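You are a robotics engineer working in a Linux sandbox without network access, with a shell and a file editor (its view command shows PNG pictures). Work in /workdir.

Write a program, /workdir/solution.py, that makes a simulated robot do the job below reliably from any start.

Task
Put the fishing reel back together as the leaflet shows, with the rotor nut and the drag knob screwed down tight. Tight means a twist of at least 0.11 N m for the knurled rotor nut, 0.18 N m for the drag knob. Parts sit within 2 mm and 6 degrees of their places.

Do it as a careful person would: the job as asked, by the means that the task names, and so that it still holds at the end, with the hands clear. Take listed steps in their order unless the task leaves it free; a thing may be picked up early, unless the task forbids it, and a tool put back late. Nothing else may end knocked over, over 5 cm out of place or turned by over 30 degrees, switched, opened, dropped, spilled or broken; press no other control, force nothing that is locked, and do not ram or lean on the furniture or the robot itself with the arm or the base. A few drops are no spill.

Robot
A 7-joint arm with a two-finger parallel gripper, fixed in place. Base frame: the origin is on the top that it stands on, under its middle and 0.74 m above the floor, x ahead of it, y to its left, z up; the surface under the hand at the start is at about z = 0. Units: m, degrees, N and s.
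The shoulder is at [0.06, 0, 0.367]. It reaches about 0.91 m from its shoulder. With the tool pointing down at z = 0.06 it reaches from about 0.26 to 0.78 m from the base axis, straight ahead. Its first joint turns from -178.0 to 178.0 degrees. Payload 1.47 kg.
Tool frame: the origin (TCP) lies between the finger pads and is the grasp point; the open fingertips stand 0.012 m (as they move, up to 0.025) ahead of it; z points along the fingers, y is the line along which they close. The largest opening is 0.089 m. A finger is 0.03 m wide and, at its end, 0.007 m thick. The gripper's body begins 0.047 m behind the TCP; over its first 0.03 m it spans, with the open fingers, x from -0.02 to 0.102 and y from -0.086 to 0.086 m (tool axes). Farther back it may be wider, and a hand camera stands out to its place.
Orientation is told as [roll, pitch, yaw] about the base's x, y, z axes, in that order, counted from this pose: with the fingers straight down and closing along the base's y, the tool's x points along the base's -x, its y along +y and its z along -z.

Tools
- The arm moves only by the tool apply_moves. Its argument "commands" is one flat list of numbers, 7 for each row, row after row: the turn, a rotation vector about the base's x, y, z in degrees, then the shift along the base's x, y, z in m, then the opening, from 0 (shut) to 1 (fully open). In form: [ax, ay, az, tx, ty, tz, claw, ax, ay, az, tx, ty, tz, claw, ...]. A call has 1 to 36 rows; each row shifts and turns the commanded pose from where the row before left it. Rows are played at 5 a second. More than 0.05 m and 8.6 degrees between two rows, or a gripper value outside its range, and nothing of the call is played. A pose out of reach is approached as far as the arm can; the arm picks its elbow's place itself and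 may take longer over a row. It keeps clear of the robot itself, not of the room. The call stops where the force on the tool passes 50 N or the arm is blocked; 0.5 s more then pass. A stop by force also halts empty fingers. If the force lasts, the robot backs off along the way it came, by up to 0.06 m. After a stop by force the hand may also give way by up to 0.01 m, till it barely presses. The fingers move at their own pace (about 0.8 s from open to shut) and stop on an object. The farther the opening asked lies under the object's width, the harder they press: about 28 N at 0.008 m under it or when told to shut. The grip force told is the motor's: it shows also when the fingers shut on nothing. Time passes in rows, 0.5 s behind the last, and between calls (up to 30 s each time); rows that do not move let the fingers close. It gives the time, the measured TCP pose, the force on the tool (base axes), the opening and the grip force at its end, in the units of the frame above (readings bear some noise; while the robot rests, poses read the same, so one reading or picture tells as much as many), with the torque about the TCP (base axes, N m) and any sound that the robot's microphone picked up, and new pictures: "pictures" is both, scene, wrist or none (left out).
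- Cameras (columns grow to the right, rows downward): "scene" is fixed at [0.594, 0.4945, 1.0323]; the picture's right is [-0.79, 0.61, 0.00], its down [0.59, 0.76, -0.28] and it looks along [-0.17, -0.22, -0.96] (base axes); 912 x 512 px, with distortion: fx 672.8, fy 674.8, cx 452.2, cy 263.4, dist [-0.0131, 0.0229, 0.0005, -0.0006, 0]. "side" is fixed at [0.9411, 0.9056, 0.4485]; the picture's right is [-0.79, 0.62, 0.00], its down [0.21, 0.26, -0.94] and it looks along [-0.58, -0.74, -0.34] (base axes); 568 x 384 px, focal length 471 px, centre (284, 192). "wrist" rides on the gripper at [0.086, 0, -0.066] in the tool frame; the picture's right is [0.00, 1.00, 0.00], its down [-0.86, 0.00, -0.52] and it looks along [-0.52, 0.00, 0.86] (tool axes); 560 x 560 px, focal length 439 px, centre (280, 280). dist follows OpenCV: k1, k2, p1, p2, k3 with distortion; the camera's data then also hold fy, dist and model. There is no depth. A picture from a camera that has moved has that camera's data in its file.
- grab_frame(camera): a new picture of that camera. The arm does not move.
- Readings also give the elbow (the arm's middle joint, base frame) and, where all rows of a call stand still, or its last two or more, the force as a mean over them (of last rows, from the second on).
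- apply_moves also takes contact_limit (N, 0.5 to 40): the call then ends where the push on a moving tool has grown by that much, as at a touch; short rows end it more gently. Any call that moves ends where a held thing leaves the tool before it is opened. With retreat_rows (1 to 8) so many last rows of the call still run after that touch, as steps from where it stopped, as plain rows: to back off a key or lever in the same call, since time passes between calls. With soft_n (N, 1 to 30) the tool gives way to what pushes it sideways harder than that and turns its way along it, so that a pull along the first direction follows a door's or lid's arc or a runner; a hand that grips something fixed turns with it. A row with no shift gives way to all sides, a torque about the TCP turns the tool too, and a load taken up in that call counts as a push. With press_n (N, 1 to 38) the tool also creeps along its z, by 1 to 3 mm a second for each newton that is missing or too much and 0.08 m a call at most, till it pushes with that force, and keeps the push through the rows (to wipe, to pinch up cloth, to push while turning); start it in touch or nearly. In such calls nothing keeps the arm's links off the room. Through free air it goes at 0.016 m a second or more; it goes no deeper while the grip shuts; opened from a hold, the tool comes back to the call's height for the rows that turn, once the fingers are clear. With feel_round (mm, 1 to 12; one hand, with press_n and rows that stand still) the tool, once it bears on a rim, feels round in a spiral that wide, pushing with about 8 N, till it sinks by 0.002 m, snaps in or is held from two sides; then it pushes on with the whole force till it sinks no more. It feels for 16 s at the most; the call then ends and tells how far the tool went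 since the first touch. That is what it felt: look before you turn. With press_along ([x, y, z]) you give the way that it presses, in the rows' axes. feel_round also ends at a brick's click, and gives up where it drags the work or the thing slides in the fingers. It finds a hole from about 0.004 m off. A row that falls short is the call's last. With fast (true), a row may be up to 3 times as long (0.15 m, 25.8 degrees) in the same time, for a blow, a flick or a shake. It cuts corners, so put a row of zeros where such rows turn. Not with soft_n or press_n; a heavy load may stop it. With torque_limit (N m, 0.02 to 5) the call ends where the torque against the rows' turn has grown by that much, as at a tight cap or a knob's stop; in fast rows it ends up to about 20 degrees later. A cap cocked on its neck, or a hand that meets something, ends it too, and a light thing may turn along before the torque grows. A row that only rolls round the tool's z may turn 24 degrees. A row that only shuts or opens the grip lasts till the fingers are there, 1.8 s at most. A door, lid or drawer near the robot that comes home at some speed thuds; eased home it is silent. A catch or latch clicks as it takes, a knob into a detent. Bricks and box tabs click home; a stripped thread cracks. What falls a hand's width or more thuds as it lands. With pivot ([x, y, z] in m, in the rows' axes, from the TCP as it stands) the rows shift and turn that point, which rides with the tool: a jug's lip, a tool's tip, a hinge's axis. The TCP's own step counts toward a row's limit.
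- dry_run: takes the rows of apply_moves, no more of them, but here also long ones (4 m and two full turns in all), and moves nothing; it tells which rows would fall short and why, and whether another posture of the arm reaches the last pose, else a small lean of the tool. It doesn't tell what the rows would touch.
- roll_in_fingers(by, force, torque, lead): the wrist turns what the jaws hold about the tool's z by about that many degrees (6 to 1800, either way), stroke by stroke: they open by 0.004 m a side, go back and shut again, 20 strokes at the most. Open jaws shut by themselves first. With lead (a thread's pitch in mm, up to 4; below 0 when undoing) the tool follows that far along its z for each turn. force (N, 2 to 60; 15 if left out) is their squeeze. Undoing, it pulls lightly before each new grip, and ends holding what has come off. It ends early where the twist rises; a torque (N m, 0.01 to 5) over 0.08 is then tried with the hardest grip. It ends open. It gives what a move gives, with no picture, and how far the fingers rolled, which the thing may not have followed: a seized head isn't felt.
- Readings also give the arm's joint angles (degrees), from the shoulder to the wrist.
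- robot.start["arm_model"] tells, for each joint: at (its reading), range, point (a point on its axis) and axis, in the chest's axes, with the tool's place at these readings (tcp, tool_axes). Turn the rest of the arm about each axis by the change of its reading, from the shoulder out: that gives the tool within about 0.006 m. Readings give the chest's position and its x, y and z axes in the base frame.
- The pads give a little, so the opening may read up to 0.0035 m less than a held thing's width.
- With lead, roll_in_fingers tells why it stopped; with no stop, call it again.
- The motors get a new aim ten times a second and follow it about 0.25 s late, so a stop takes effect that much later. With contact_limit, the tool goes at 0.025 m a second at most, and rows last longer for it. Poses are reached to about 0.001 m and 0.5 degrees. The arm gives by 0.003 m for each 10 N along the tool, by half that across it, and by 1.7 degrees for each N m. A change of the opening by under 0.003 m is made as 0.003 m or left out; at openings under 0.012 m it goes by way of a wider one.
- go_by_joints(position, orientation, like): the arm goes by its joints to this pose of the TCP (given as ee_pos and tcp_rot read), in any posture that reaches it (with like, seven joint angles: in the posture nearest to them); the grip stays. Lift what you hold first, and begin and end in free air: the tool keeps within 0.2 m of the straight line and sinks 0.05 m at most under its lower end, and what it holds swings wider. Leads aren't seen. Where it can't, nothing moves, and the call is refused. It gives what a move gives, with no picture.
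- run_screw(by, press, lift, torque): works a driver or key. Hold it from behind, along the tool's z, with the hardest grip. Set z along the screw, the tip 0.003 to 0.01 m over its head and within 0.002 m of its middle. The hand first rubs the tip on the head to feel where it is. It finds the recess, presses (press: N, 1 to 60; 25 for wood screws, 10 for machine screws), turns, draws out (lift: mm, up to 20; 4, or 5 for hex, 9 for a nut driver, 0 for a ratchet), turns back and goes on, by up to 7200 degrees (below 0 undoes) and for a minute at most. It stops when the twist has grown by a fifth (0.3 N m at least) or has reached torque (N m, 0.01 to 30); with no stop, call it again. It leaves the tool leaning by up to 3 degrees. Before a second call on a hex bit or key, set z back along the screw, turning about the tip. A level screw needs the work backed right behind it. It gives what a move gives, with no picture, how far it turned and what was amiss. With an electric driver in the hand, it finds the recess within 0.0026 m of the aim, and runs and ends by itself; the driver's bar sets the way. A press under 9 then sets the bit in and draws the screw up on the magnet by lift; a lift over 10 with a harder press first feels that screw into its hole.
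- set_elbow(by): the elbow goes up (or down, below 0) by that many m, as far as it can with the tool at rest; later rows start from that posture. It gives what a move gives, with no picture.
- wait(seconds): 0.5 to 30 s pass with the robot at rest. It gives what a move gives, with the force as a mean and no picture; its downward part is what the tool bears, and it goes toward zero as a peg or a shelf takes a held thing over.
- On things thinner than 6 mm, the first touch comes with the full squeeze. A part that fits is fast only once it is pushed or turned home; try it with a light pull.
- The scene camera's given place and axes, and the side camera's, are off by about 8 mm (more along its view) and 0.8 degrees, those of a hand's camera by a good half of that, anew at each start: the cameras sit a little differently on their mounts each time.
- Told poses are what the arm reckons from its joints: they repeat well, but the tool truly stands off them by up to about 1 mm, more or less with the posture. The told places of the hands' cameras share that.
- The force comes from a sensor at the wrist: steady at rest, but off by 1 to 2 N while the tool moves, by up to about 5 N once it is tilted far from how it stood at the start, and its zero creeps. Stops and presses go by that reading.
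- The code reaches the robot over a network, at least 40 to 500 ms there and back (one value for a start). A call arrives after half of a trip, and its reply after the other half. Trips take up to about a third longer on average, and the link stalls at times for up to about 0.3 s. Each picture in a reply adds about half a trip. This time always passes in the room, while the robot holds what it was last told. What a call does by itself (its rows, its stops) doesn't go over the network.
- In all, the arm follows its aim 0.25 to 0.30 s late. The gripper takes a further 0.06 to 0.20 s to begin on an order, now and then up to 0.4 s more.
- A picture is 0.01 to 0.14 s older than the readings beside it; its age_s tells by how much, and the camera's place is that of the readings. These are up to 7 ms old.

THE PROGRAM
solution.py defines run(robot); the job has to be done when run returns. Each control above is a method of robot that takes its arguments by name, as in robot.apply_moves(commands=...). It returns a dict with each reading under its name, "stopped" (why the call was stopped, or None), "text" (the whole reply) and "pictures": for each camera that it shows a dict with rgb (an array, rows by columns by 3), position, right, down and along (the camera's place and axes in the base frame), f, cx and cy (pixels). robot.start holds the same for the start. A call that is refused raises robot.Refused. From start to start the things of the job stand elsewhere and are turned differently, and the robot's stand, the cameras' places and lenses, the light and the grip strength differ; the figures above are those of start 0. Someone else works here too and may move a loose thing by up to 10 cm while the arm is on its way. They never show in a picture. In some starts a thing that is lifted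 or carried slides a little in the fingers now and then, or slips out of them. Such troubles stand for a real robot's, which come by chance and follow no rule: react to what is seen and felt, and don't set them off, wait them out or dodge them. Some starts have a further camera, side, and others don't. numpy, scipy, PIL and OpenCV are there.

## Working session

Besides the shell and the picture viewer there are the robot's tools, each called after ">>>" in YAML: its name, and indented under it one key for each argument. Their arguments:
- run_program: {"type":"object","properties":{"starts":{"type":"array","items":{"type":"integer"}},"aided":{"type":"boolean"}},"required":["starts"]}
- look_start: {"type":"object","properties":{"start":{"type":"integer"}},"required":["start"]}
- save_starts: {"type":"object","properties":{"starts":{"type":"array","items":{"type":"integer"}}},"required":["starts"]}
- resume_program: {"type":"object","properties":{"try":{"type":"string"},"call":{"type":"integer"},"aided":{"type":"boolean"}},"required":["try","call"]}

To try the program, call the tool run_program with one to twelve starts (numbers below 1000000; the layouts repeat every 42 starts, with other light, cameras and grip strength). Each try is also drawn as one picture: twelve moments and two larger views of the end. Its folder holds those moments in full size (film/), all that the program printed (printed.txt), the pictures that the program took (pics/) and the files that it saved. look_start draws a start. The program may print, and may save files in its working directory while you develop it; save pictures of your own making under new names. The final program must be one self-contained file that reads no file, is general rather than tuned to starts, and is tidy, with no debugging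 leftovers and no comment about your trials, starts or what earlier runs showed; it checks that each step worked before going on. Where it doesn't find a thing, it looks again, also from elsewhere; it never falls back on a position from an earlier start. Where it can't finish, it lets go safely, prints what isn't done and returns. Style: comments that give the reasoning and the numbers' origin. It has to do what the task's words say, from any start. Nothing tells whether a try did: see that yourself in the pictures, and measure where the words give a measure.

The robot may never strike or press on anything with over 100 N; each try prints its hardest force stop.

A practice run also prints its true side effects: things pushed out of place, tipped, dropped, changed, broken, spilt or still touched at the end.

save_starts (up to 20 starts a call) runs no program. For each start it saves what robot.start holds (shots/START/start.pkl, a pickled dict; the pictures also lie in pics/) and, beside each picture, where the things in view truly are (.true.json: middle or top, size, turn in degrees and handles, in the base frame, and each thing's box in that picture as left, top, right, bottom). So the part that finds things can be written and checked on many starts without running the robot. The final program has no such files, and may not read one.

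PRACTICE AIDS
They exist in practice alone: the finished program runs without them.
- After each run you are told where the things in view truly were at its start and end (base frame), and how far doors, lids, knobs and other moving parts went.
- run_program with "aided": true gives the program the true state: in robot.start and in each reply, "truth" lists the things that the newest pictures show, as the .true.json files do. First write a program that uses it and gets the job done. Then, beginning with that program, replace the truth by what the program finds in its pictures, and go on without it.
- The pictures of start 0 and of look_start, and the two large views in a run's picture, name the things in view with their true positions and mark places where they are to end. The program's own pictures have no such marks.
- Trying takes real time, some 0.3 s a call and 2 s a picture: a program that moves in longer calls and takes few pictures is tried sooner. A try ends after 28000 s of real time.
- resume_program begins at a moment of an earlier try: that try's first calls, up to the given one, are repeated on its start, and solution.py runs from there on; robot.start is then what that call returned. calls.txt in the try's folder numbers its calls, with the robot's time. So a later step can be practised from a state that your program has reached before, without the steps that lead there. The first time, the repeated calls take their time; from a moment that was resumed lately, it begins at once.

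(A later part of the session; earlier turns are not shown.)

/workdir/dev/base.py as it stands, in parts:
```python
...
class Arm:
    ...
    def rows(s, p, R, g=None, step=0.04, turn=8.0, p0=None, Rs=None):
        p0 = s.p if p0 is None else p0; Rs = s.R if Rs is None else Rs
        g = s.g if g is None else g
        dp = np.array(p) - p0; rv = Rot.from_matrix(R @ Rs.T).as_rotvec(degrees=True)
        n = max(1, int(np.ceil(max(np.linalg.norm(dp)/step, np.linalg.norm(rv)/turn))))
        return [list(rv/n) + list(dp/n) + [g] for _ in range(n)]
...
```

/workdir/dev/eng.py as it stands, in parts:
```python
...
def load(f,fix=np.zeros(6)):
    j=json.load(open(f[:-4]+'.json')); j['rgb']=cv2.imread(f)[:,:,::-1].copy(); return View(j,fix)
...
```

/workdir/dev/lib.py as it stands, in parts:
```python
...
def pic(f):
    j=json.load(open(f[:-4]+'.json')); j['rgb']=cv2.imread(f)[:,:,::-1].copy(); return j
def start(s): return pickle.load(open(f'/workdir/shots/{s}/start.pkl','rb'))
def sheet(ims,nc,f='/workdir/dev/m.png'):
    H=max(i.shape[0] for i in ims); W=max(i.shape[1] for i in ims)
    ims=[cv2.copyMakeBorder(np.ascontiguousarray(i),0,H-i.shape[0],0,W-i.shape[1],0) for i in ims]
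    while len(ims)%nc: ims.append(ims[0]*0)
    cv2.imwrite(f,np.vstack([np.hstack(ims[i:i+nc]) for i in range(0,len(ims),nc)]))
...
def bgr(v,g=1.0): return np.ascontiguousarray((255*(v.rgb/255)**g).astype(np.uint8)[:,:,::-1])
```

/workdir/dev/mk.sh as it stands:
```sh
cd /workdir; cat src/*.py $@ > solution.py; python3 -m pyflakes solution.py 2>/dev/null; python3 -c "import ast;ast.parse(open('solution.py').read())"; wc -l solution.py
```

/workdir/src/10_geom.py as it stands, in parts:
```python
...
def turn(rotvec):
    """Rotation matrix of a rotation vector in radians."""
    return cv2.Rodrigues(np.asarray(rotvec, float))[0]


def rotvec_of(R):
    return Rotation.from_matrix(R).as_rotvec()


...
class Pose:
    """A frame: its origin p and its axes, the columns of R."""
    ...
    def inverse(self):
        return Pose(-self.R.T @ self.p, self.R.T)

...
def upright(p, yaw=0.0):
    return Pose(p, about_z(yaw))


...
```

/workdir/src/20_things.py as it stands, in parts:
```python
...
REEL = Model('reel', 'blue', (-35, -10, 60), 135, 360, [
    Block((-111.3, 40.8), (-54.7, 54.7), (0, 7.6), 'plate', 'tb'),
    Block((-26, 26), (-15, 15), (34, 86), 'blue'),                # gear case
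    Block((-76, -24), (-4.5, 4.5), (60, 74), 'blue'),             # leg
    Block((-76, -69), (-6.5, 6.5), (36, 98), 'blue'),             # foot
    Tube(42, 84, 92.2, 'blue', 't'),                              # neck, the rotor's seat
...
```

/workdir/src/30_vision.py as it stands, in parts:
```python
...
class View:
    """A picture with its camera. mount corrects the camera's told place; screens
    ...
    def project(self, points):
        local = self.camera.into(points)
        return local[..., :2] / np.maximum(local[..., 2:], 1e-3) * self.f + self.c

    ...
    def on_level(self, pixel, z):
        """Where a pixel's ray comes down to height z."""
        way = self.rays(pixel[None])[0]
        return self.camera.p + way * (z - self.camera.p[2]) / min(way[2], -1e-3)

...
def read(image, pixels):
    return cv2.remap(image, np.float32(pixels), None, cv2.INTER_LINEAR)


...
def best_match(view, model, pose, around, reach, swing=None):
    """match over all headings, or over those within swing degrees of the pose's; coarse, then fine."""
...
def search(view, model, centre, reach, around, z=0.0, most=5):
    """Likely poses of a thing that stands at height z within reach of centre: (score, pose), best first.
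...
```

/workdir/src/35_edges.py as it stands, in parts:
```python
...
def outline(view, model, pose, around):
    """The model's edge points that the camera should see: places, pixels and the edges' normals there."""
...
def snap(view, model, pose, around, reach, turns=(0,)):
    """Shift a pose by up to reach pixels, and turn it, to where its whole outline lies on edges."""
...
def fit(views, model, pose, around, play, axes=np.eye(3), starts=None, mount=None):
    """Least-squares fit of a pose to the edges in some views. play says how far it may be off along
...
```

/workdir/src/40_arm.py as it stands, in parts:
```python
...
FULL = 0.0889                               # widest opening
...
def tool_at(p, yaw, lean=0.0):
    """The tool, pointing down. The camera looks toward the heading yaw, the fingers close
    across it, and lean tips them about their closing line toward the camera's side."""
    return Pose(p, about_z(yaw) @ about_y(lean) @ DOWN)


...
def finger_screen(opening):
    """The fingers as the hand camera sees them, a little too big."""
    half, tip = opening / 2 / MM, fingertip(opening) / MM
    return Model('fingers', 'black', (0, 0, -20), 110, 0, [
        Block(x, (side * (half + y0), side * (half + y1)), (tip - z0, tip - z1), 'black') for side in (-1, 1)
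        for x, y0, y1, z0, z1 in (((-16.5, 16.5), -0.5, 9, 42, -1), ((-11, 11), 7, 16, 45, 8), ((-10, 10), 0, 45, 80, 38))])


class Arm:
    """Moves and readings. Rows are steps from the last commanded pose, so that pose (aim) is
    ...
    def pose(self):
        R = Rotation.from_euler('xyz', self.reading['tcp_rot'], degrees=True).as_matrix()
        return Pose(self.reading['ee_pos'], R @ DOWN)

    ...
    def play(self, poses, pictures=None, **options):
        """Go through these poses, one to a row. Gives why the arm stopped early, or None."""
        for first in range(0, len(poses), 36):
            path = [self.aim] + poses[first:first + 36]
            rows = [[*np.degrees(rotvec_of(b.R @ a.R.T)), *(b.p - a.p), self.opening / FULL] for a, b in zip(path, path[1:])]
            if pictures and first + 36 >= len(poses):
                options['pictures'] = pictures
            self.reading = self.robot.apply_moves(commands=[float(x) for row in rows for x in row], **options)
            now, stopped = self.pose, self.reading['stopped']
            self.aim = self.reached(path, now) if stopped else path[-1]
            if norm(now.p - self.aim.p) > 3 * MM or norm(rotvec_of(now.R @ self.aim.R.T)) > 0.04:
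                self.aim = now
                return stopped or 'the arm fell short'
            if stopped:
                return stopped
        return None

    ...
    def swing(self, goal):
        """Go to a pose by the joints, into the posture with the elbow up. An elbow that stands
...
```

>>> run_program:
  starts: [0,8,39,27,23,9,10,11,2,38,51,18]

```text
start 0: the program ran to its end; ended at 34 s after 15 calls; force stops 0; side effects: none; picture: runs/014_start0/film.png
truly, at the start (base frame, m): reel rotor middle [0.507, 0.344, 0.021], turned 81.0 degrees; click gear middle [0.675, 0.376, 0.004], turned 101.0 degrees; reel spool middle [0.138, 0.258, 0.023], turned -60.0 degrees; fiber drag washer middle [0.642, 0.132, 0.02], turned -156.0 degrees; steel drag washer middle [0.69, 0.153, 0.02], turned -156.0 degrees; knurled rotor nut middle [0.57, 0.108, 0.006], turned -123.0 degrees; drag knob middle [0.37, 0.201, 0.011], turned 40.0 degrees; leaflet middle [0.627, -0.05, 0.133], turned -175.0 degrees
truly, at the end (base frame, m): reel rotor middle [0.507, 0.344, 0.021], turned 81.0 degrees; click gear middle [0.675, 0.376, 0.004], turned 101.0 degrees; reel spool middle [0.138, 0.258, 0.023], turned -60.0 degrees; fiber drag washer middle [0.642, 0.132, 0.02], turned -156.0 degrees; steel drag washer middle [0.69, 0.153, 0.02], turned -156.0 degrees; knurled rotor nut middle [0.57, 0.108, 0.006], turned -123.0 degrees; drag knob middle [0.37, 0.201, 0.011], turned 40.0 degrees; washer rest middle [0.666, 0.142, 0.009], turned -156.0 degrees; leaflet middle [0.627, -0.05, 0.133], turned -175.0 degrees
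5.5 [ 36. -26.   0. 142.   0.  35.   0.] [ 0.1 -0.3 -0.3]
[(0.89, array([0.49, 0.19, 0.  ]), 100), (0.59, array([0.499, 0.175, 0.   ]), 123), (0.44, array([0.484, 0.302, 0.   ]), 126)]
None
9.7 [ 28.  16.  -7. 112.   2.  53.  -4.] [-0.2 -0.1  0.1]
None
14.7 [ 31.   1. -16. 131.   0.  48. 111.] [ 0.2  0.5 -0.4]
None
22.7 [  33.    0.   -5.  131.    0.   48. -116.] [ 1.2  0.5 -0.5]
None
25.3 [ 37.  11. -14. 126.   4.  43. -93.] [ 1.   0.4 -0.6]
None
29.5 [ 44.  11. -21. 126.   6.  43.  -4.] [ 1.5  0.5 -0.1]
None
33.7 [ 56.  13. -33. 126.  10.  43.  83.] [ 1.7  0.4 -0.3]

start 8: the program ran to its end; ended at 38 s after 16 calls; force stops 0; side effects: none; picture: runs/014_start8/film.png
truly, at the start (base frame, m): reel rotor middle [0.683, -0.182, 0.021], turned 85.0 degrees; click gear middle [0.452, 0.056, 0.004], turned -179.0 degrees; reel spool middle [0.239, 0.078, 0.023], turned -60.0 degrees; fiber drag washer middle [0.66, -0.425, 0.02], turned 107.0 degrees; steel drag washer middle [0.675, -0.475, 0.02], turned 107.0 degrees; knurled rotor nut middle [0.342, 0.037, 0.006], turned -88.0 degrees; drag knob middle [0.453, -0.072, 0.011], turned -140.0 degrees
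truly, at the end (base frame, m): reel rotor middle [0.683, -0.182, 0.021], turned 85.0 degrees; click gear middle [0.452, 0.056, 0.004], turned -179.0 degrees; reel spool middle [0.239, 0.078, 0.023], turned -60.0 degrees; fiber drag washer middle [0.66, -0.425, 0.02], turned 107.0 degrees; steel drag washer middle [0.675, -0.475, 0.02], turned 107.0 degrees; knurled rotor nut middle [0.342, 0.037, 0.006], turned -88.0 degrees; drag knob middle [0.453, -0.072, 0.011], turned -140.0 degrees; leaflet middle [0.342, -0.461, 0.133], turned 148.0 degrees; washer rest middle [0.668, -0.45, 0.009], turned 107.0 degrees
8.2 [-14. -26.  -0. 141.  -0.  35.   0.] [0.1 0.4 0.2]
[(0.92, array([ 0.455, -0.182,  0.   ]), 52), (0.42, array([ 0.575, -0.19 ,  0.   ]), 6), (0.38, array([ 0.471, -0.25 ,  0.   ]), 110)]
None
12.5 [-20.   9.  -8. 120.   2.  51.  -4.] [-0.1 -0.3  0.2]
None
17.9 [-21.  -5. -14. 138.  -2.  47. 111.] [ 0.3 -0.4 -0.7]
None
26.2 [  -1.   -6.  -19.  138.   -3.   47. -113.] [ 1.6  0.2 -0.4]
None
29.0 [ -4.   5. -21. 134.   3.  41. -92.] [ 0.8  0.3 -0.2]
None
33.5 [  0.   5. -25. 134.   4.  41.  -3.] [ 0.8  0.2 -0.5]
None
38.0 [  4.   5. -29. 134.   4.  41.  87.] [0.9 0.2 0.3]

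start 39: the program ran to its end; ended at 36 s after 16 calls; force stops 0; side effects: none; picture: runs/014_start39/film.png
truly, at the start (base frame, m): reel rotor middle [0.577, -0.282, 0.021], turned -176.0 degrees; click gear middle [0.419, -0.329, 0.004], turned 71.0 degrees; reel spool middle [0.706, -0.156, 0.023], turned -157.0 degrees; fiber drag washer middle [0.224, -0.242, 0.02], turned -21.0 degrees; steel drag washer middle [0.175, -0.224, 0.02], turned -21.0 degrees; knurled rotor nut middle [0.476, -0.354, 0.006], turned -35.0 degrees; drag knob middle [0.701, -0.269, 0.011], turned -106.0 degrees; leaflet middle [0.579, 0.179, 0.133], turned 1.0 degrees
truly, at the end (base frame, m): reel rotor middle [0.577, -0.282, 0.021], turned -176.0 degrees; click gear middle [0.419, -0.329, 0.004], turned 71.0 degrees; reel spool middle [0.706, -0.156, 0.023], turned -157.0 degrees; fiber drag washer middle [0.224, -0.242, 0.02], turned -21.0 degrees; steel drag washer middle [0.175, -0.224, 0.02], turned -21.0 degrees; knurled rotor nut middle [0.476, -0.354, 0.006], turned -35.0 degrees; drag knob middle [0.701, -0.269, 0.011], turned -106.0 degrees; leaflet middle [0.579, 0.179, 0.133], turned 1.0 degrees; washer rest middle [0.2, -0.233, 0.009], turned -21.0 degrees
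7.6 [-30. -26.  -1. 142.  -0.  34.   0.] [ 0.3  0.4 -0.3]
[(0.93, array([ 0.499, -0.166,  0.   ]), -88), (0.62, array([ 0.488, -0.138,  0.   ]), 130), (0.43, array([ 0.52 , -0.141,  0.   ]), -169)]
None
11.6 [-23.  15.   5. 113.  -1.  52.   3.] [-0.4  0.1 -0.7]
None
16.6 [-19.  -0.  -6. 132.  -0.  48. 116.] [-0.5  0.6 -0.1]
None
24.6 [ -10.    0.   -1.  131.    0.   48. -110.] [ 0.8  1.1 -0.7]
None
27.3 [-14.  10.  -6. 127.   2.  43. -91.] [0.7 1.2 0. ]
None
31.5 [ -6.  11. -15. 127.   4.  43.  -3.] [ 0.9  1.  -0.1]
None
35.7 [  3.  11. -24. 127.   7.  43.  85.] [1.  0.9 0. ]

start 27: the program ran to its end; ended at 32 s after 14 calls; force stops 0; side effects: none; picture: runs/014_start27/film.png
truly, at the start (base frame, m): reel rotor middle [0.352, 0.017, 0.021], turned 54.0 degrees; click gear middle [0.554, -0.209, 0.004], turned -6.0 degrees; reel spool middle [0.523, -0.118, 0.023], turned -33.0 degrees; fiber drag washer middle [0.602, -0.333, 0.02], turned 126.0 degrees; steel drag washer middle [0.633, -0.375, 0.02], turned 126.0 degrees; knurled rotor nut middle [0.32, -0.301, 0.006], turned 70.0 degrees; drag knob middle [0.272, 0.136, 0.011], turned -39.0 degrees; leaflet middle [0.201, -0.399, 0.133], turned 131.0 degrees
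truly, at the end (base frame, m): reel rotor middle [0.352, 0.017, 0.021], turned 54.0 degrees; click gear middle [0.554, -0.209, 0.004], turned -6.0 degrees; reel spool middle [0.523, -0.118, 0.023], turned -33.0 degrees; fiber drag washer middle [0.602, -0.333, 0.02], turned 126.0 degrees; steel drag washer middle [0.633, -0.375, 0.02], turned 126.0 degrees; knurled rotor nut middle [0.32, -0.301, 0.006], turned 70.0 degrees; drag knob middle [0.272, 0.136, 0.011], turned -39.0 degrees; leaflet middle [0.201, -0.399, 0.133], turned 131.0 degrees; washer rest middle [0.617, -0.354, 0.009], turned 126.0 degrees
4.7 [-12. -26.  -1. 141.  -1.  35.   0.] [ 0.3 -0.2  0. ]
[(0.92, array([ 0.369, -0.131,  0.   ]), 46), (0.52, array([ 0.422, -0.151,  0.   ]), 0), (0.51, array([ 0.365, -0.076,  0.   ]), 97)]
None
8.3 [-18.  -9.  -8. 141.  -1.  48.  -2.] [ 0.2  0.3 -0.2]
None
13.1 [-39. -26.   3. 156.   2.  49. 105.] [ 0.6 -0.2 -0.2]
None
20.9 [ 14. -31. -31. 156. -19.  52. -98.] [ 0.9 -0.4 -0.3]
None
23.4 [ 10. -15. -34. 154. -13.  40. -80.] [ 0.9 -0.9 -0.6]
None
27.4 [ -3. -14. -20. 154.  -7.  39.   5.] [ 0.6 -0.9 -0.7]
None
31.4 [-16. -13.  -8. 154.  -3.  39.  92.] [ 0.7 -0.9 -0.4]

start 23: the program ran to its end; ended at 31 s after 15 calls; force stops 0; side effects: none; picture: runs/014_start23/film.png
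truly, at the start (base frame, m): reel rotor middle [0.759, -0.025, 0.021], turned 59.0 degrees; click gear middle [0.454, -0.019, 0.004], turned -47.0 degrees; reel spool middle [0.715, 0.096, 0.023], turned -98.0 degrees; fiber drag washer middle [0.35, -0.078, 0.02], turned 40.0 degrees; steel drag washer middle [0.31, -0.111, 0.02], turned 40.0 degrees; knurled rotor nut middle [0.45, 0.035, 0.006], turned -41.0 degrees; drag knob middle [0.789, -0.124, 0.011], turned 131.0 degrees; washer rest middle [0.33, -0.095, 0.009], turned 40.0 degrees
truly, at the end (base frame, m): reel rotor middle [0.759, -0.025, 0.021], turned 59.0 degrees; click gear middle [0.454, -0.019, 0.004], turned -47.0 degrees; reel spool middle [0.715, 0.096, 0.023], turned -98.0 degrees; fiber drag washer middle [0.35, -0.078, 0.02], turned 40.0 degrees; steel drag washer middle [0.31, -0.111, 0.02], turned 40.0 degrees; knurled rotor nut middle [0.45, 0.035, 0.006], turned -41.0 degrees; drag knob middle [0.789, -0.124, 0.011], turned 131.0 degrees; washer rest middle [0.33, -0.095, 0.009], turned 40.0 degrees; leaflet middle [0.519, 0.261, 0.133], turned 3.0 degrees
4.9 [-17. -26.  -0. 142.  -0.  34.  -0.] [-0.3  0.1 -0.2]
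[(0.94, array([ 0.553, -0.029,  0.   ]), -75), (0.41, array([ 0.743, -0.03 ,  0.   ]), 93), (0.41, array([ 0.744, -0.03 ,  0.   ]), 92)]
None
8.6 [ -8.  20.   7. 106.  -3.  54.   4.] [ 0.  -0.1 -0.7]
None
13.3 [ -1.   4.  -6. 127.   0.  49. 116.] [ 0.5 -0.7 -0.5]
None
20.9 [  -2.    5.    8.  126.   -1.   49. -110.] [ 0.1 -0.8 -0.5]
None
23.2 [ -5.  14.   2. 122.  -0.  44. -90.] [ 0.2 -0.3 -0.2]
None
27.1 [  5.  15.  -8. 121.   3.  44.  -2.] [ 0.6 -0.5  0. ]
None
30.9 [ 15.  15. -19. 121.   7.  45.  85.] [ 0.2 -0.8  0. ]

start 9: the program ran to its end; ended at 35 s after 14 calls; force stops 0; side effects: none; picture: runs/014_start9/film.png
truly, at the start (base frame, m): reel rotor middle [0.627, 0.372, 0.021], turned -68.0 degrees; click gear middle [0.553, 0.181, 0.004], turned 133.0 degrees; reel spool middle [0.515, 0.278, 0.023], turned 154.0 degrees; fiber drag washer middle [0.688, 0.249, 0.02], turned 169.0 degrees; steel drag washer middle [0.739, 0.239, 0.02], turned 169.0 degrees; knurled rotor nut middle [0.316, 0.079, 0.006], turned 64.0 degrees; drag knob middle [0.307, 0.223, 0.011], turned 173.0 degrees
truly, at the end (base frame, m): reel rotor middle [0.627, 0.372, 0.021], turned -68.0 degrees; click gear middle [0.553, 0.181, 0.004], turned 133.0 degrees; reel spool middle [0.515, 0.278, 0.023], turned 154.0 degrees; fiber drag washer middle [0.688, 0.249, 0.02], turned 169.0 degrees; steel drag washer middle [0.739, 0.239, 0.02], turned 169.0 degrees; knurled rotor nut middle [0.316, 0.079, 0.006], turned 64.0 degrees; drag knob middle [0.307, 0.223, 0.011], turned 173.0 degrees; leaflet middle [0.376, -0.138, 0.133], turned -148.0 degrees; washer rest middle [0.713, 0.244, 0.009], turned 169.0 degrees
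4.7 [ 26. -26.   0. 141.   0.  35.  -0.] [0.4 0.2 0.2]
[(0.84, array([0.417, 0.165, 0.   ]), 104), (0.46, array([0.419, 0.032, 0.   ]), -106), (0.35, array([ 0.386, -0.059,  0.   ]), 161)]
None
8.7 [ 24.   2.  -2. 129.   0.  49.  -3.] [-0.2 -0.4 -0.4]
None
14.0 [ 13. -13.   1. 146.   0.  47. 109.] [-0.3 -0.3 -0.5]
None
22.4 [  48.  -15.  -18.  146.   -6.   48. -110.] [-1.6  0.4 -0.6]
None
25.3 [ 44.  -3. -19. 143.  -2.  39. -89.] [-1.3  0.7 -0.6]
None
29.8 [ 40.  -3. -15. 143.  -1.  39.   1.] [-2.   0.8  0.1]
None
34.3 [ 35.  -3. -10. 143.  -1.  39.  91.] [-2.   0.6 -0.2]

start 10: the program ran to its end; ended at 31 s after 14 calls; force stops 0; side effects: none; picture: runs/014_start10/film.png
truly, at the start (base frame, m): reel rotor middle [0.235, 0.15, 0.021], turned -84.0 degrees; click gear middle [0.106, 0.466, 0.004], turned 11.0 degrees; reel spool middle [0.025, 0.417, 0.023], turned 131.0 degrees; fiber drag washer middle [0.094, 0.344, 0.02], turned 121.0 degrees; steel drag washer middle [0.121, 0.299, 0.02], turned 121.0 degrees; knurled rotor nut middle [0.058, 0.651, 0.006], turned 40.0 degrees; drag knob middle [0.154, 0.637, 0.011], turned 152.0 degrees; leaflet middle [-0.179, 0.538, 0.133], turned 98.0 degrees
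truly, at the end (base frame, m): reel rotor middle [0.235, 0.15, 0.021], turned -84.0 degrees; click gear middle [0.106, 0.466, 0.004], turned 11.0 degrees; reel spool middle [0.025, 0.417, 0.023], turned 131.0 degrees; fiber drag washer middle [0.094, 0.344, 0.02], turned 121.0 degrees; steel drag washer middle [0.121, 0.299, 0.02], turned 121.0 degrees; knurled rotor nut middle [0.058, 0.651, 0.006], turned 40.0 degrees; drag knob middle [0.154, 0.637, 0.011], turned 152.0 degrees; leaflet middle [-0.179, 0.538, 0.133], turned 98.0 degrees; washer rest middle [0.108, 0.322, 0.009], turned 121.0 degrees
3.1 [ 81. -26.   1. 141.   0.  35.  -0.] [-0.1 -0.1  0.2]
[(0.87, array([0.077, 0.552, 0.   ]), 11), (0.86, array([0.073, 0.556, 0.   ]), 15), (0.45, array([-0.05 ,  0.562,  0.   ]), 162)]
None
7.0 [85. 31.  6. 89. -4. 60.  4.] [-0.  -0.  -0.5]
None
11.9 [ 97.  15. -13. 113.   4.  52. 114.] [ 0.2  0.3 -0.1]
None
19.8 [  79.   16.   18.  112.   -6.   53. -108.] [-0.8  0.4 -0.4]
None
22.3 [ 78.  24.  12. 107.  -6.  49. -86.] [-0.7  0.2 -0.9]
None
26.4 [ 91.  24.  -3. 107.   2.  49.  -1.] [-0.6  0.1 -0.5]
None
30.4 [104.  25. -18. 107.  10.  50.  83.] [-0.7 -0.4 -0.5]

start 11: the program ran to its end; ended at 36 s after 15 calls; force stops 0; side effects: none; picture: runs/014_start11/film.png
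truly, at the start (base frame, m): reel rotor middle [0.608, 0.186, 0.021], turned -58.0 degrees; click gear middle [0.347, -0.058, 0.004], turned -25.0 degrees; reel spool middle [0.574, 0.068, 0.023], turned 69.0 degrees; fiber drag washer middle [0.267, 0.05, 0.02], turned 16.0 degrees; steel drag washer middle [0.217, 0.036, 0.02], turned 16.0 degrees; knurled rotor nut middle [0.636, 0.102, 0.006], turned 149.0 degrees; drag knob middle [0.661, 0.352, 0.011], turned -77.0 degrees
truly, at the end (base frame, m): reel rotor middle [0.608, 0.186, 0.021], turned -58.0 degrees; click gear middle [0.347, -0.058, 0.004], turned -25.0 degrees; reel spool middle [0.574, 0.068, 0.023], turned 69.0 degrees; fiber drag washer middle [0.267, 0.05, 0.02], turned 16.0 degrees; knurled rotor nut middle [0.636, 0.102, 0.006], turned 149.0 degrees; drag knob middle [0.661, 0.352, 0.011], turned -77.0 degrees; leaflet middle [0.32, 0.356, 0.133], turned 30.0 degrees; washer rest middle [0.242, 0.043, 0.009], turned 16.0 degrees
6.0 [ 11. -26.  -0. 142.  -0.  35.   0.] [0.2 0.1 0.1]
[(0.9, array([0.495, 0.152, 0.   ]), -53), (0.59, array([0.489, 0.161, 0.   ]), -158), (0.54, array([ 0.422,  0.257, -0.   ]), 120)]
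None
10.7 [ 16.  14.   6. 114.  -2.  52.   4.] [ 0.1 -0.2 -0.5]
None
15.9 [ 17.  -2.  -2. 134.   0.  48. 115.] [ 0.9  0.3 -0.3]
None
24.2 [  25.   -1.    4.  132.   -0.   48. -110.] [ 0.9  0.3 -0.2]
None
27.1 [ 21.   9.  -2. 129.   0.  42. -90.] [0.  0.  0.3]
None
31.6 [ 27.   9.  -8. 129.   2.  42.  -2.] [ 0.1  0.2 -0.1]
None
36.1 [ 39.  10. -20. 129.   5.  42.  86.] [ 0.2  0.1 -0.3]

start 2: the program ran to its end; ended at 32 s after 15 calls; force stops 0; side effects: none; picture: runs/014_start2/film.png
truly, at the start (base frame, m): reel rotor middle [0.571, 0.295, 0.021], turned 163.0 degrees; click gear middle [0.419, 0.302, 0.004], turned -137.0 degrees; reel spool middle [0.412, 0.132, 0.023], turned 45.0 degrees; fiber drag washer middle [0.754, 0.311, 0.02], turned -178.0 degrees; steel drag washer middle [0.806, 0.312, 0.02], turned -178.0 degrees; knurled rotor nut middle [0.46, 0.068, 0.006], turned 111.0 degrees; drag knob middle [0.237, -0.062, 0.011], turned 86.0 degrees; leaflet middle [0.661, -0.042, 0.133], turned -133.0 degrees
truly, at the end (base frame, m): reel rotor middle [0.571, 0.295, 0.021], turned 163.0 degrees; click gear middle [0.419, 0.302, 0.004], turned -137.0 degrees; reel spool middle [0.412, 0.132, 0.023], turned 45.0 degrees; fiber drag washer middle [0.754, 0.311, 0.02], turned -178.0 degrees; steel drag washer middle [0.806, 0.312, 0.02], turned -178.0 degrees; knurled rotor nut middle [0.46, 0.068, 0.006], turned 111.0 degrees; drag knob middle [0.237, -0.062, 0.011], turned 86.0 degrees; leaflet middle [0.661, -0.042, 0.133], turned -133.0 degrees; washer rest middle [0.78, 0.312, 0.009], turned -178.0 degrees
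5.3 [ 30. -26.   0. 142.   0.  34.  -0.] [-0.5  0.4  0.1]
[(0.87, array([0.482, 0.205, 0.   ]), 128), (0.86, array([ 0.485,  0.205, -0.   ]), 125), (0.62, array([0.544, 0.14 , 0.   ]), -40)]
None
9.1 [ 26.  17.  -2. 110.   1.  53.  -3.] [-0.3  0.3 -0.3]
None
13.9 [ 30.   2. -14. 129.   1.  48. 110.] [-0.9 -0.4 -0.3]
None
21.7 [  30.    2.    0.  129.   -0.   49. -116.] [ 1.   1.1 -0.2]
None
24.1 [ 34.  11.  -8. 126.   2.  43. -91.] [0.5 1.2 0. ]
None
28.0 [ 40.  11. -15. 127.   4.  43.  -3.] [ 0.5  1.  -0.4]
None
32.2 [ 52.  12. -26. 127.   8.  43.  84.] [ 0.7  0.9 -0.1]

start 38: the program ran to its end; ended at 34 s after 14 calls; force stops 0; side effects: none; picture: runs/014_start38/film.png
truly, at the start (base frame, m): reel rotor middle [0.693, 0.269, 0.021], turned 134.0 degrees; click gear middle [0.636, 0.104, 0.004], turned -169.0 degrees; reel spool middle [0.214, 0.144, 0.023], turned 89.0 degrees; fiber drag washer middle [0.823, 0.121, 0.02], turned 161.0 degrees; steel drag washer middle [0.872, 0.104, 0.02], turned 161.0 degrees; knurled rotor nut middle [0.466, 0.291, 0.006], turned -167.0 degrees; drag knob middle [0.339, 0.225, 0.011], turned -169.0 degrees
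truly, at the end (base frame, m): reel rotor middle [0.693, 0.269, 0.021], turned 134.0 degrees; click gear middle [0.636, 0.104, 0.004], turned -169.0 degrees; reel spool middle [0.214, 0.144, 0.023], turned 89.0 degrees; fiber drag washer middle [0.823, 0.121, 0.02], turned 161.0 degrees; steel drag washer middle [0.872, 0.104, 0.02], turned 161.0 degrees; knurled rotor nut middle [0.466, 0.291, 0.006], turned -167.0 degrees; drag knob middle [0.339, 0.225, 0.011], turned -169.0 degrees; leaflet middle [0.451, -0.188, 0.133], turned 175.0 degrees; washer rest middle [0.847, 0.113, 0.009], turned 161.0 degrees
4.7 [ 19. -26.   1. 142.   0.  34.  -0.] [-0.1  0.2  0.2]
[(0.95, array([0.501, 0.115, 0.   ]), 94), (0.5, array([ 0.557, -0.006,  0.   ]), -42), (0.32, array([0.709, 0.272, 0.   ]), 15)]
None
10.2 [ 15.  13.  -3. 115.   1.  52.  -3.] [ 0.3 -0.2  0.3]
None
15.2 [ 16.  -1. -11. 133.  -0.  48. 111.] [ 0.2 -0.5 -0.2]
None
23.1 [  25.   -2.   -6.  134.   -0.   48. -116.] [ 1.3  0.3 -0.2]
None
25.8 [ 22.   9.  -8. 129.   2.  42. -91.] [ 1.3  0.1 -0.5]
None
29.9 [ 33.   9. -19. 130.   4.  42.  -3.] [1.3 0.1 0. ]
None
34.1 [ 40.   9. -25. 130.   6.  42.  86.] [ 1.6 -0.1  0.1]

start 51: the program ran to its end; ended at 35 s after 14 calls; force stops 0; side effects: none; picture: runs/014_start51/film.png
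truly, at the start (base frame, m): reel rotor middle [0.627, 0.372, 0.021], turned -68.0 degrees; click gear middle [0.553, 0.181, 0.004], turned 133.0 degrees; reel spool middle [0.515, 0.278, 0.023], turned 154.0 degrees; fiber drag washer middle [0.688, 0.249, 0.02], turned 169.0 degrees; steel drag washer middle [0.739, 0.239, 0.02], turned 169.0 degrees; knurled rotor nut middle [0.316, 0.079, 0.006], turned 64.0 degrees; drag knob middle [0.307, 0.223, 0.011], turned 173.0 degrees
truly, at the end (base frame, m): reel rotor middle [0.627, 0.372, 0.021], turned -68.0 degrees; click gear middle [0.553, 0.181, 0.004], turned 133.0 degrees; reel spool middle [0.515, 0.278, 0.023], turned 154.0 degrees; fiber drag washer middle [0.688, 0.249, 0.02], turned 169.0 degrees; steel drag washer middle [0.739, 0.239, 0.02], turned 169.0 degrees; knurled rotor nut middle [0.316, 0.079, 0.006], turned 64.0 degrees; drag knob middle [0.307, 0.223, 0.011], turned 173.0 degrees; leaflet middle [0.376, -0.138, 0.133], turned -148.0 degrees; washer rest middle [0.713, 0.244, 0.009], turned 169.0 degrees
4.8 [ 30. -26.   1. 142.   1.  34.  -1.] [-0.4  0.4 -0.4]
[(0.87, array([0.412, 0.155, 0.   ]), 106), (0.61, array([0.45 , 0.047, 0.   ]), -68), (0.54, array([0.489, 0.049, 0.   ]), -36)]
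None
9.1 [ 24.   1.  -3. 131.   0.  48.  -3.] [ 0.  -0.3 -0.4]
None
14.4 [ 12. -14.   0. 147.   0.  48. 108.] [-0.6 -0.3  0. ]
None
22.8 [  52.  -17.  -24.  148.   -9.   48. -108.] [ 0.4 -0.4 -0.4]
None
25.9 [ 48.  -4. -25. 144.  -3.  40. -88.] [ 0.7 -0.5 -0.5]
None
30.4 [ 42.  -4. -18. 145.  -2.  39.   1.] [ 0.8 -0.   0. ]
None
34.9 [ 36.  -4. -12. 145.  -1.  39.  91.] [ 0.6  0.4 -0.2]

start 18: the program ran to its end; ended at 32 s after 15 calls; force stops 0; side effects: none; picture: runs/014_start18/film.png
truly, at the start (base frame, m): reel rotor middle [0.574, -0.139, 0.021], turned -43.0 degrees; click gear middle [0.737, 0.066, 0.004], turned 23.0 degrees; reel spool middle [0.622, -0.047, 0.023], turned -180.0 degrees; fiber drag washer middle [0.746, -0.114, 0.02], turned 176.0 degrees; steel drag washer middle [0.797, -0.117, 0.02], turned 176.0 degrees; knurled rotor nut middle [0.298, 0.034, 0.006], turned -118.0 degrees; drag knob middle [0.386, 0.072, 0.011], turned -169.0 degrees; leaflet middle [0.514, -0.312, 0.133], turned 168.0 degrees
truly, at the end (base frame, m): reel rotor middle [0.574, -0.139, 0.021], turned -43.0 degrees; click gear middle [0.737, 0.066, 0.004], turned 23.0 degrees; reel spool middle [0.622, -0.047, 0.023], turned -180.0 degrees; fiber drag washer middle [0.746, -0.114, 0.02], turned 176.0 degrees; steel drag washer middle [0.797, -0.117, 0.02], turned 176.0 degrees; knurled rotor nut middle [0.298, 0.034, 0.006], turned -118.0 degrees; drag knob middle [0.386, 0.072, 0.011], turned -169.0 degrees; leaflet middle [0.514, -0.312, 0.133], turned 168.0 degrees; washer rest middle [0.772, -0.115, 0.009], turned 176.0 degrees
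5.3 [ -9. -26.  -1. 142.  -1.  35.   0.] [ 0.1  0.1 -0.1]
[(0.88, array([ 0.452, -0.064,  0.   ]), 76), (0.55, array([ 0.522, -0.083,  0.   ]), 3), (0.46, array([0.393, 0.128, 0.   ]), -32)]
None
9.1 [ -9.   3.  -3. 128.   0.  49.  -3.] [-0.  -0.1 -0.3]
None
14.1 [-17. -11.  -3. 144.  -1.  48. 110.] [ 0.4 -0.6 -0.2]
None
21.9 [  15.  -14.  -19.  145.   -6.   48. -110.] [-0.3 -2.  -0.4]
None
24.3 [ 11.  -2. -21. 142.  -1.  40. -90.] [ 0.  -2.6 -0.3]
None
28.3 [  8.  -2. -18. 142.  -1.  39.   0.] [ 0.5 -2.4 -0.5]
None
32.3 [  6.  -2. -15. 142.  -1.  40.  90.] [-0.1 -2.3 -0.1]
```

```bash
cd /workdir; ls runs/014_start18 runs/014_start18/pics; cut -c1-330 runs/014_start18/calls.txt | sed -n 1,12p; cat runs/014_start18/pics/*004*json | head -30
```

```text
runs/014_start18:
calls.txt
film
film.png
pics
printed.txt
solution.py

runs/014_start18/pics:
000_scene.json
000_scene.png
000_side.json
000_side.png
000_wrist.json
000_wrist.png
003_scene.json
003_scene.png
003_wrist.json
003_wrist.png
005_wrist.json
005_wrist.png
008_wrist.json
008_wrist.png
011_wrist.json
011_wrist.png
013_wrist.json
013_wrist.png
016_wrist.json
016_wrist.png
018_wrist.json
018_wrist.png
1 2.0 s go_by_joints
2 4.4 s go_by_joints
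3 5.3 s apply_moves
4 8.2 s apply_moves
5 9.1 s apply_moves
6 13.2 s apply_moves
7 14.1 s apply_moves
8 21.1 s apply_moves
9 21.9 s apply_moves
10 23.5 s apply_moves
11 24.3 s apply_moves
12 27.5 s apply_movescat: 'runs/014_start18/pics/*004*json': No such file or directory
```

```bash
cd /workdir; cat > dev/e3.py <<'E'

def run(robot):
    arm=Arm(robot)
    P=tool_at((0.48,0.18,0.25),200); 
    def raw(rows,tag):
        arm.reading=robot.apply_moves(commands=[float(x) for r in rows for x in r]); print(tag,((arm.pose.p-P.p)*1000).round(1),np.round(arm.reading['tcp_rot'],2),np.round(arm.reading['joint angles']))
    arm.swing(P)
    raw([[0,0,0,0.00004,0.00014,0,1]]*36,'tiny 1.44 5.04')
    raw([[0,0,0,0.00004,0.00014,0,1]]*36,'tiny 2.88 10.08')
    arm.swing(P)
    raw([[0,0,0.04,0,0,0,1]]*36,'tiny rot 1.44')
    arm.swing(P)
    for i in range(3):
        raw([[0,0,8,0,0,0,1]]*15,'+120'); raw([[0,0,-8,0,0,0,1]]*30,'-240'); raw([[0,0,8,0,0,0,1]]*15,'+120')
    arm.swing(P)
    for i in range(2):
        raw([[0,0,20,0,0,0,1]]*6,'+120'); raw([[0,0,-20,0,0,0,1]]*12,'-240'); raw([[0,0,20,0,0,0,1]]*6,'+120')
    arm.swing(P)
    for i in range(3):
        raw([[0,0,8,0.004,0,0,1]]*15,'+120 x60'); raw([[0,0,0,0,0,0,1]],'still'); raw([[0,0,-8,-0.004,0,0,1]]*15,'-120');raw([[0,0,0,0,0,0,1]],'still')
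E
sh dev/mk.sh dev/e3.py
```

```text
731 solution.py
```

>>> run_program:
  starts: [0]

```text
start 0: the program ran to its end; ended at 118 s after 36 calls; force stops 0; side effects: none; picture: runs/015_start0/film.png
truly, at the start (base frame, m): reel rotor middle [0.507, 0.344, 0.021], turned 81.0 degrees; click gear middle [0.675, 0.376, 0.004], turned 101.0 degrees; reel spool middle [0.138, 0.258, 0.023], turned -60.0 degrees; fiber drag washer middle [0.642, 0.132, 0.02], turned -156.0 degrees; steel drag washer middle [0.69, 0.153, 0.02], turned -156.0 degrees; knurled rotor nut middle [0.57, 0.108, 0.006], turned -123.0 degrees; drag knob middle [0.37, 0.201, 0.011], turned 40.0 degrees; leaflet middle [0.627, -0.05, 0.133], turned -175.0 degrees
truly, at the end (base frame, m): reel rotor middle [0.507, 0.344, 0.021], turned 81.0 degrees; click gear middle [0.675, 0.376, 0.004], turned 101.0 degrees; reel spool middle [0.138, 0.258, 0.023], turned -60.0 degrees; fiber drag washer middle [0.642, 0.132, 0.02], turned -156.0 degrees; steel drag washer middle [0.69, 0.153, 0.02], turned -156.0 degrees; knurled rotor nut middle [0.57, 0.108, 0.006], turned -123.0 degrees; drag knob middle [0.37, 0.201, 0.011], turned 40.0 degrees; washer rest middle [0.666, 0.142, 0.009], turned -156.0 degrees; leaflet middle [0.627, -0.05, 0.133], turned -175.0 degrees
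7  6.8 -0.3] [ 0.000e+00  1.000e-01 -1.601e+02] [ 22.   4.   2. 126.  -0.  50.   4.]
tiny rot 1.44 [-0.3 -0.4  0.2] [ 0.000e+00  1.000e-01 -1.586e+02] [ 21.   3.   2. 127.  -0.  50.   2.]
+120 [-0.3 -0.3 -0.1] [  0.1   0.2 -40. ] [  17.    3.    6.  127.   -0.   50. -117.]
-240 [ 0.   0.4 -0.5] [-0.1  0.2 79.7] [ 22.   3.   1. 127.  -0.  50. 124.]
+120 [-0.6  0.1  0. ] [ 0.0e+00  1.0e-01 -1.6e+02] [ 18.   3.   5. 127.  -0.  50.   4.]
+120 [0.1 0.3 0.4] [  0.1   0.2 -40.1] [  14.    3.    9.  127.   -0.   50. -116.]
-240 [-0.1  0.2 -0.2] [ 0.   0.2 80. ] [ 20.   3.   4. 127.  -0.  50. 124.]
+120 [0.  0.3 0.2] [ 0.0e+00  1.0e-01 -1.6e+02] [ 16.   3.   7. 127.  -0.  50.   4.]
+120 [ 0.3 -0.2 -0.3] [  0.1   0.2 -40.1] [  12.    3.   11.  127.   -0.   50. -116.]
-240 [ 0.  -0.3 -0.3] [ 0.1  0.1 80. ] [ 18.   3.   5. 127.  -0.  50. 123.]
+120 [-0.1  0.1  0.3] [ 1.0e-01  0.0e+00 -1.6e+02] [ 15.   3.   9. 127.  -1.  50.   4.]
+120 [-0.1 -0.2  0.1] [  0.2   0.1 -39.8] [  11.    3.   12.  127.   -1.   50. -117.]
-240 [-0.3  0.  -0.3] [ 0.1  0.  79.9] [ 17.   3.   6. 127.  -0.  50. 124.]
+120 [ 0.4 -0.4 -0.5] [   0.2    0.  -159.8] [ 14.   3.  10. 127.  -1.  50.   4.]
+120 [-0.4 -0.2 -0.3] [  0.2   0.  -40. ] [  10.    3.   13.  127.   -1.   50. -116.]
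-240 [-0.1  0.4 -0.3] [ 0.   0.  79.8] [ 17.   3.   7. 127.  -0.  50. 124.]
+120 [ 0.   0.3 -0.5] [ 0.000e+00 -1.000e-01 -1.599e+02] [ 13.   3.  10. 127.  -1.  50.   4.]
+120 x60 [59.9  0.   0.5] [ -0.1   0.  -39.9] [   4.   13.   17.  114.   -5.   53. -116.]
still [59.6  0.   0.2] [ -0.1   0.  -40.1] [   4.   13.   17.  114.   -5.   53. -116.]
-120 [0.4 0.2 0.1] [   0.     0.2 -160. ] [ 13.   3.  10. 127.  -1.  50.   4.]
still [0.6 0.2 0. ] [ 0.000e+00  1.000e-01 -1.598e+02] [ 13.   3.  10. 127.  -1.  50.   4.]
+120 x60 [59.9  0.4  0.3] [ -0.2   0.1 -39.7] [   4.   14.   17.  114.   -5.   54. -116.]
still [60.   0.2 -0.1] [ -0.2   0.1 -39.9] [   4.   14.   17.  114.   -5.   54. -116.]
-120 [-0.2  0.   0. ] [ 0.000e+00  1.000e-01 -1.601e+02] [ 13.   3.  11. 127.  -1.  50.   4.]
still [0.1 0.  0.1] [ 0.0e+00  1.0e-01 -1.6e+02] [ 13.   3.  11. 127.  -1.  50.   4.]
+120 x60 [60.  -0.3  0.2] [ -0.2   0.1 -40.1] [   4.   14.   17.  114.   -5.   54. -116.]
still [60.1 -0.3  0.3] [ -0.2   0.1 -40. ] [   4.   14.   17.  114.   -5.   54. -116.]
-120 [-0.2  0.6  0.2] [ 0.000e+00  1.000e-01 -1.603e+02] [ 13.   3.  11. 127.  -1.  50.   4.]
still [0.  0.5 0.2] [ 0.000e+00  1.000e-01 -1.601e+02] [ 13.   3.  11. 127.  -1.  50.   4.]
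```

```bash
cd /workdir; head -3 runs/015_start0/printed.txt; cat runs/014_start18/pics/003_wrist.json | tr -d '\n ' | cut -c1-600
```

```text
tiny 1.44 5.04 [-0.1  3.1 -0.4] [ 0.000e+00  1.000e-01 -1.601e+02] [ 21.   3.   2. 127.  -0.  50.   4.]
tiny 2.88 10.08 [ 0.7  6.8 -0.3] [ 0.000e+00  1.000e-01 -1.601e+02] [ 22.   4.   2. 126.  -0.  50.   4.]
tiny rot 1.44 [-0.3 -0.4  0.2] [ 0.000e+00  1.000e-01 -1.586e+02] [ 21.   3.   2. 127.  -0.  50.   2.]
{"position":[0.5445,-0.0842,0.499],"right":[-0.1727,-0.9849,0.0045],"down":[-0.9847,0.1728,0.0232],"along":[-0.0235,-0.0003,-0.9997],"f":438.8,"cx":280.0,"cy":280.0,"age_s":0.055}
```

```bash
cd /workdir
python3 - <<'E'
s=open('src/40_arm.py').read()
a=s.index("            path = [self.aim] + poses[first:first + 36]"); b=s.index("            if pictures and first")
s=s[:a]+'''            path, rows = [self.aim], []
            for pose in poses[first:first + 36]:
                # The robot rounds each row, so what is rounded off goes into the next one.
                spin = np.degrees(rotvec_of(pose.R @ path[-1].R.T)).round(2)
                shift = (pose.p - path[-1].p).round(4)
                rows.append([*spin, *shift, self.opening / FULL])
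                path.append(Pose(path[-1].p + shift, turn(np.radians(spin)) @ path[-1].R))
'''+s[b:]
open('src/40_arm.py','w').write(s)
E
cat >> dev/lib.py <<'E'
_s=start(0); _v=View(_s['pictures']['wrist']); CAM_IN_TOOL=tool_at(_s['ee_pos'],0).inverse()@_v.told
def wview(f,mount=Pose(),w=FULL):
    v=View(pic(f),mount); v.tool=v.told@CAM_IN_TOOL.inverse(); v.screens=[(finger_screen(w),v.tool)]; v.name=f; return v
def over(v,m,p,around=[],size=None,z=2,g=0.7):
    P,uv,n=outline(v,m,p,around); im=bgr(v,g)
    if size is None: o=np.zeros(2); S=v.size
    else: o=(v.project(p.out(m.middle))-size).round(); S=np.array([2*size]*2)
    im=cv2.warpAffine(im,np.array([[z,0,-o[0]*z],[0,z,-o[1]*z]],float),tuple(int(x*z) for x in S),flags=cv2.INTER_CUBIC)
    for u in (uv-o)*z: cv2.circle(im,tuple((u*16).astype(int)),14,(255,0,255),-1,cv2.LINE_AA,4)
    return im
def fm(m): return f'{(m.p*1000).round(2)} {np.degrees(rotvec_of(m.R)).round(2)}'
E
cat > dev/t3.py <<'E'
exec(open('/workdir/dev/lib.py').read())
sys.path.insert(0,'dev'); import cal
out={}
for d in sorted(glob.glob('runs/014_*')):
    t0=time.time(); fs=sorted(glob.glob(d+'/pics/*wrist.png'))[1:]; V=[wview(f) for f in fs]
    reel=search(V[0],REEL,V[0].on_level(V[0].c,0),0.35,[],most=8)[0][1]
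    def calib(V,mount):
        starts=[]; q=[]
        for v in V:
            v.camera=v.told@mount
            s,p=best_match(v,REEL,reel,[],0.015,swing=8); p=snap(v,REEL,p,[],7,np.arange(-4,4.1,1)); p,sh,_=fit([v],REEL,p,[],(5,5,4,.5,.5,3)); starts.append(p); q.append(round(sh,2))
        p=upright(np.mean([s.p for s in starts],0)*(1,1,0),starts[0].yaw)
        p,sh,mount=fit(V,REEL,p,[],(10,10,0.5,0,0,5),starts=starts,mount=mount)
        return p,sh,mount,q
    p,sh,m,q=calib(V[1:],Pose())
    print(d[9:],(p.p*1000).round(2),round(p.yaw,2),round(sh,2),fm(m),q,round(time.time()-t0,1))
    out[d]=(p.p,p.R,m.p,m.R)
    if len(sys.argv)>1:
        for sub in (V[1:4],V[4:]):
            p2,sh,m2,q=calib(sub,Pose()); print('    ',((p2.p-p.p)*1000).round(2),fm(m.inverse()@m2))
        c=cal.calib([cal.load(f) for f in fs],0); print('     sift',fm(m.inverse()@Pose(c[:3],turn(c[3:]))))
    for v in V: v.camera=v.told@m
    if d.endswith('start0'): sheet([over(v,REEL,p,z=1) for v in V[1:]],3)
pickle.dump(out,open('dev/cal14.pkl','wb'))
E
python3 dev/t3.py 1
```

```text
start0 [487.09 183.84  -0.01] 99.08 0.94 [1.33 3.46 1.96] [-0.21  0.26  0.38] [0.94, 0.95, 0.93, 0.93, 0.95, 0.98] 2.0
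     [-0.01 -0.1   0.  ] [0.02 0.22 0.12] [ 0.06 -0.02 -0.2 ]
     [0.01 0.03 0.01] [-0.56 -0.21  0.15] [-0.05  0.19 -0.2 ]
     sift [ 0.74  2.53 -2.57] [ 0.25 -0.14 -0.2 ]
start10 [ 70.04 556.88  -0.03] 12.27 0.83 [-4.14 -0.37 -4.26] [ 0.13 -0.1   0.14] [0.78, 0.86, 0.86, 0.95, 0.82, 0.87] 2.1
     [-0.11  0.25 -0.01] [-0.44 -0.5  -0.48] [-0.08  0.12  0.11]
     [-0.12 -0.12 -0.01] [-0.04 -1.24 -0.82] [-0.37 -0.   -0.08]
     sift [ 0.75  1.06 -1.36] [ 0.23 -0.12 -0.1 ]
start11 [493.12 164.86  -0.03] -50.5 0.82 [-2.24 -1.81 -4.46] [-0.08 -0.62 -0.04] [0.73, 0.81, 0.9, 0.95, 0.86, 0.79] 2.0
     [-0.03  0.14 -0.  ] [-0.91  0.93 -0.14] [ 0.17  0.21 -0.05]
     [-0.01 -0.07  0.01] [-0.2  -0.15 -0.09] [-0.04  0.08 -0.18]
     sift [-1.35  0.51 -1.57] [ 0.14  0.22 -0.13]
start18 [450.51 -64.98   0.01] 76.64 0.87 [3.83 2.63 3.44] [-0.06 -0.18 -0.67] [0.9, 0.86, 0.91, 0.91, 0.89, 0.58] 2.0
     [0.02 0.06 0.01] [ 0.58 -0.1  -0.53] [-0.05 -0.1   0.44]
     [ 0.06 -0.04  0.01] [ 0.77 -0.29  0.09] [-0.08 -0.26  0.27]
     sift [ 0.38 -1.2   1.46] [-0.17 -0.12  0.13]
start2 [484.12 204.54  -0.05] 125.36 0.92 [-0.03  3.39 -5.47] [0.3  0.07 0.06] [0.89, 0.95, 0.93, 0.88, 0.88, 0.97] 2.0
     [-0.01  0.06 -0.01] [ 0.11 -0.31  0.43] [-0.07 -0.05 -0.18]
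     [ 0.01 -0.06 -0.  ] [-0.07 -0.84 -0.07] [-0.23  0.02  0.02]
     sift [-0.1  -0.38 -0.18] [-0.11 -0.02  0.05]
start23 [551.19 -29.43   0.05] -75.24 0.86 [1.19 1.02 4.79] [ 0.   -0.02  0.1 ] [0.9, 0.88, 0.88, 0.91, 0.85, 0.86] 1.8
     [-0.02 -0.17 -0.01] [-0.82 -0.03 -0.17] [-0.01  0.18 -0.  ]
     [ 0.04  0.1  -0.01] [-0.06  0.05 -0.02] [ 0.01  0.02 -0.12]
     sift [-1.55  4.23 -4.79] [0.26 0.22 0.49]
start27 [ 368.85 -127.13   -0.08] 47.49 0.88 [-2.44  1.76 -7.31] [ 0.14 -0.41 -0.69] [0.83, 0.74, 0.81, 0.88, 0.79, 0.71] 2.0
     [ 0.07 -0.17  0.01] [ 1.16  0.04 -0.08] [ 0.01 -0.24  0.37]
     [0.08 0.05 0.  ] [ 0.46 -0.04  0.09] [ 0.   -0.17  0.37]
     sift [ 0.53 -0.87  0.46] [ 0.01 -0.07 -0.26]
start38 [497.86 115.82   0.07] 93.83 0.93 [-0.17  1.68  6.99] [-0.17 -0.06  0.18] [0.94, 0.94, 0.94, 0.92, 0.92, 0.97] 2.0
     [ 0.1  -0.01 -0.02] [-0.12  0.03 -0.3 ] [-0.01  0.03  0.02]
     [-0.04 -0.02 -0.01] [-0.34  0.    0.18] [ 0.01  0.13 -0.16]
     sift [ 0.33 -0.44  0.19] [ 0.03 -0.06  0.03]
start39 [ 500.85 -164.98   -0.03] -88.33 0.94 [-2.58  0.88 -3.24] [0.07 0.2  0.47] [0.95, 0.93, 0.95, 0.97, 0.94, 0.94] 2.0
     [0.1  0.05 0.  ] [-0.65 -1.25 -0.35] [-0.22  0.14 -0.11]
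     [-0.04  0.02 -0.  ] [-0.27 -0.33 -0.34] [-0.12  0.1  -0.23]
     sift [-2.18 -0.04  2.53] [ 0.31  0.22 -0.02]
start51 [417.51 164.02   0.04] 104.37 0.83 [-3.38 -2.45  4.38] [0.41 0.17 0.33] [0.87, 0.82, 0.86, 0.84, 0.87, 0.86] 2.0
     [-0.18  0.14  0.01] [-0.21 -0.48 -0.68] [-0.11  0.06  0.08]
     [ 0.06 -0.04  0.02] [ 0.12 -0.1   0.13] [-0.02 -0.02 -0.13]
     sift [1.16 1.37 0.97] [ 0.01 -0.22 -0.35]
start8 [ 455.31 -183.13   -0.03] 51.72 0.9 [ 4.68  1.1  -2.03] [ 0.03 -0.3  -0.41] [0.93, 0.94, 0.92, 0.89, 0.88, 0.96] 1.9
     [ 0.01 -0.02  0.  ] [ 0.06  0.17 -0.5 ] [0.03 0.   0.03]
     [0.03 0.09 0.02] [ 0.11 -0.72  0.63] [-0.21 -0.06  0.08]
     sift [-0.82  0.    2.04] [-0.03  0.08 -0.01]
start9 [417.66 164.51  -0.04] 104.22 0.78 [-1.19  0.86 -5.52] [0.26 0.05 0.07] [0.91, 0.81, 0.85, 0.79, 0.76, 0.91] 2.0
     [-0.02 -0.17 -0.02] [-0.27  0.46 -0.4 ] [0.1  0.08 0.1 ]
     [-0.    0.12 -0.01] [-0.16 -0.06  0.16] [-0.02  0.04 -0.03]
     sift [ 0.18 -1.78  1.16] [-0.06 -0.05 -0.05]
```

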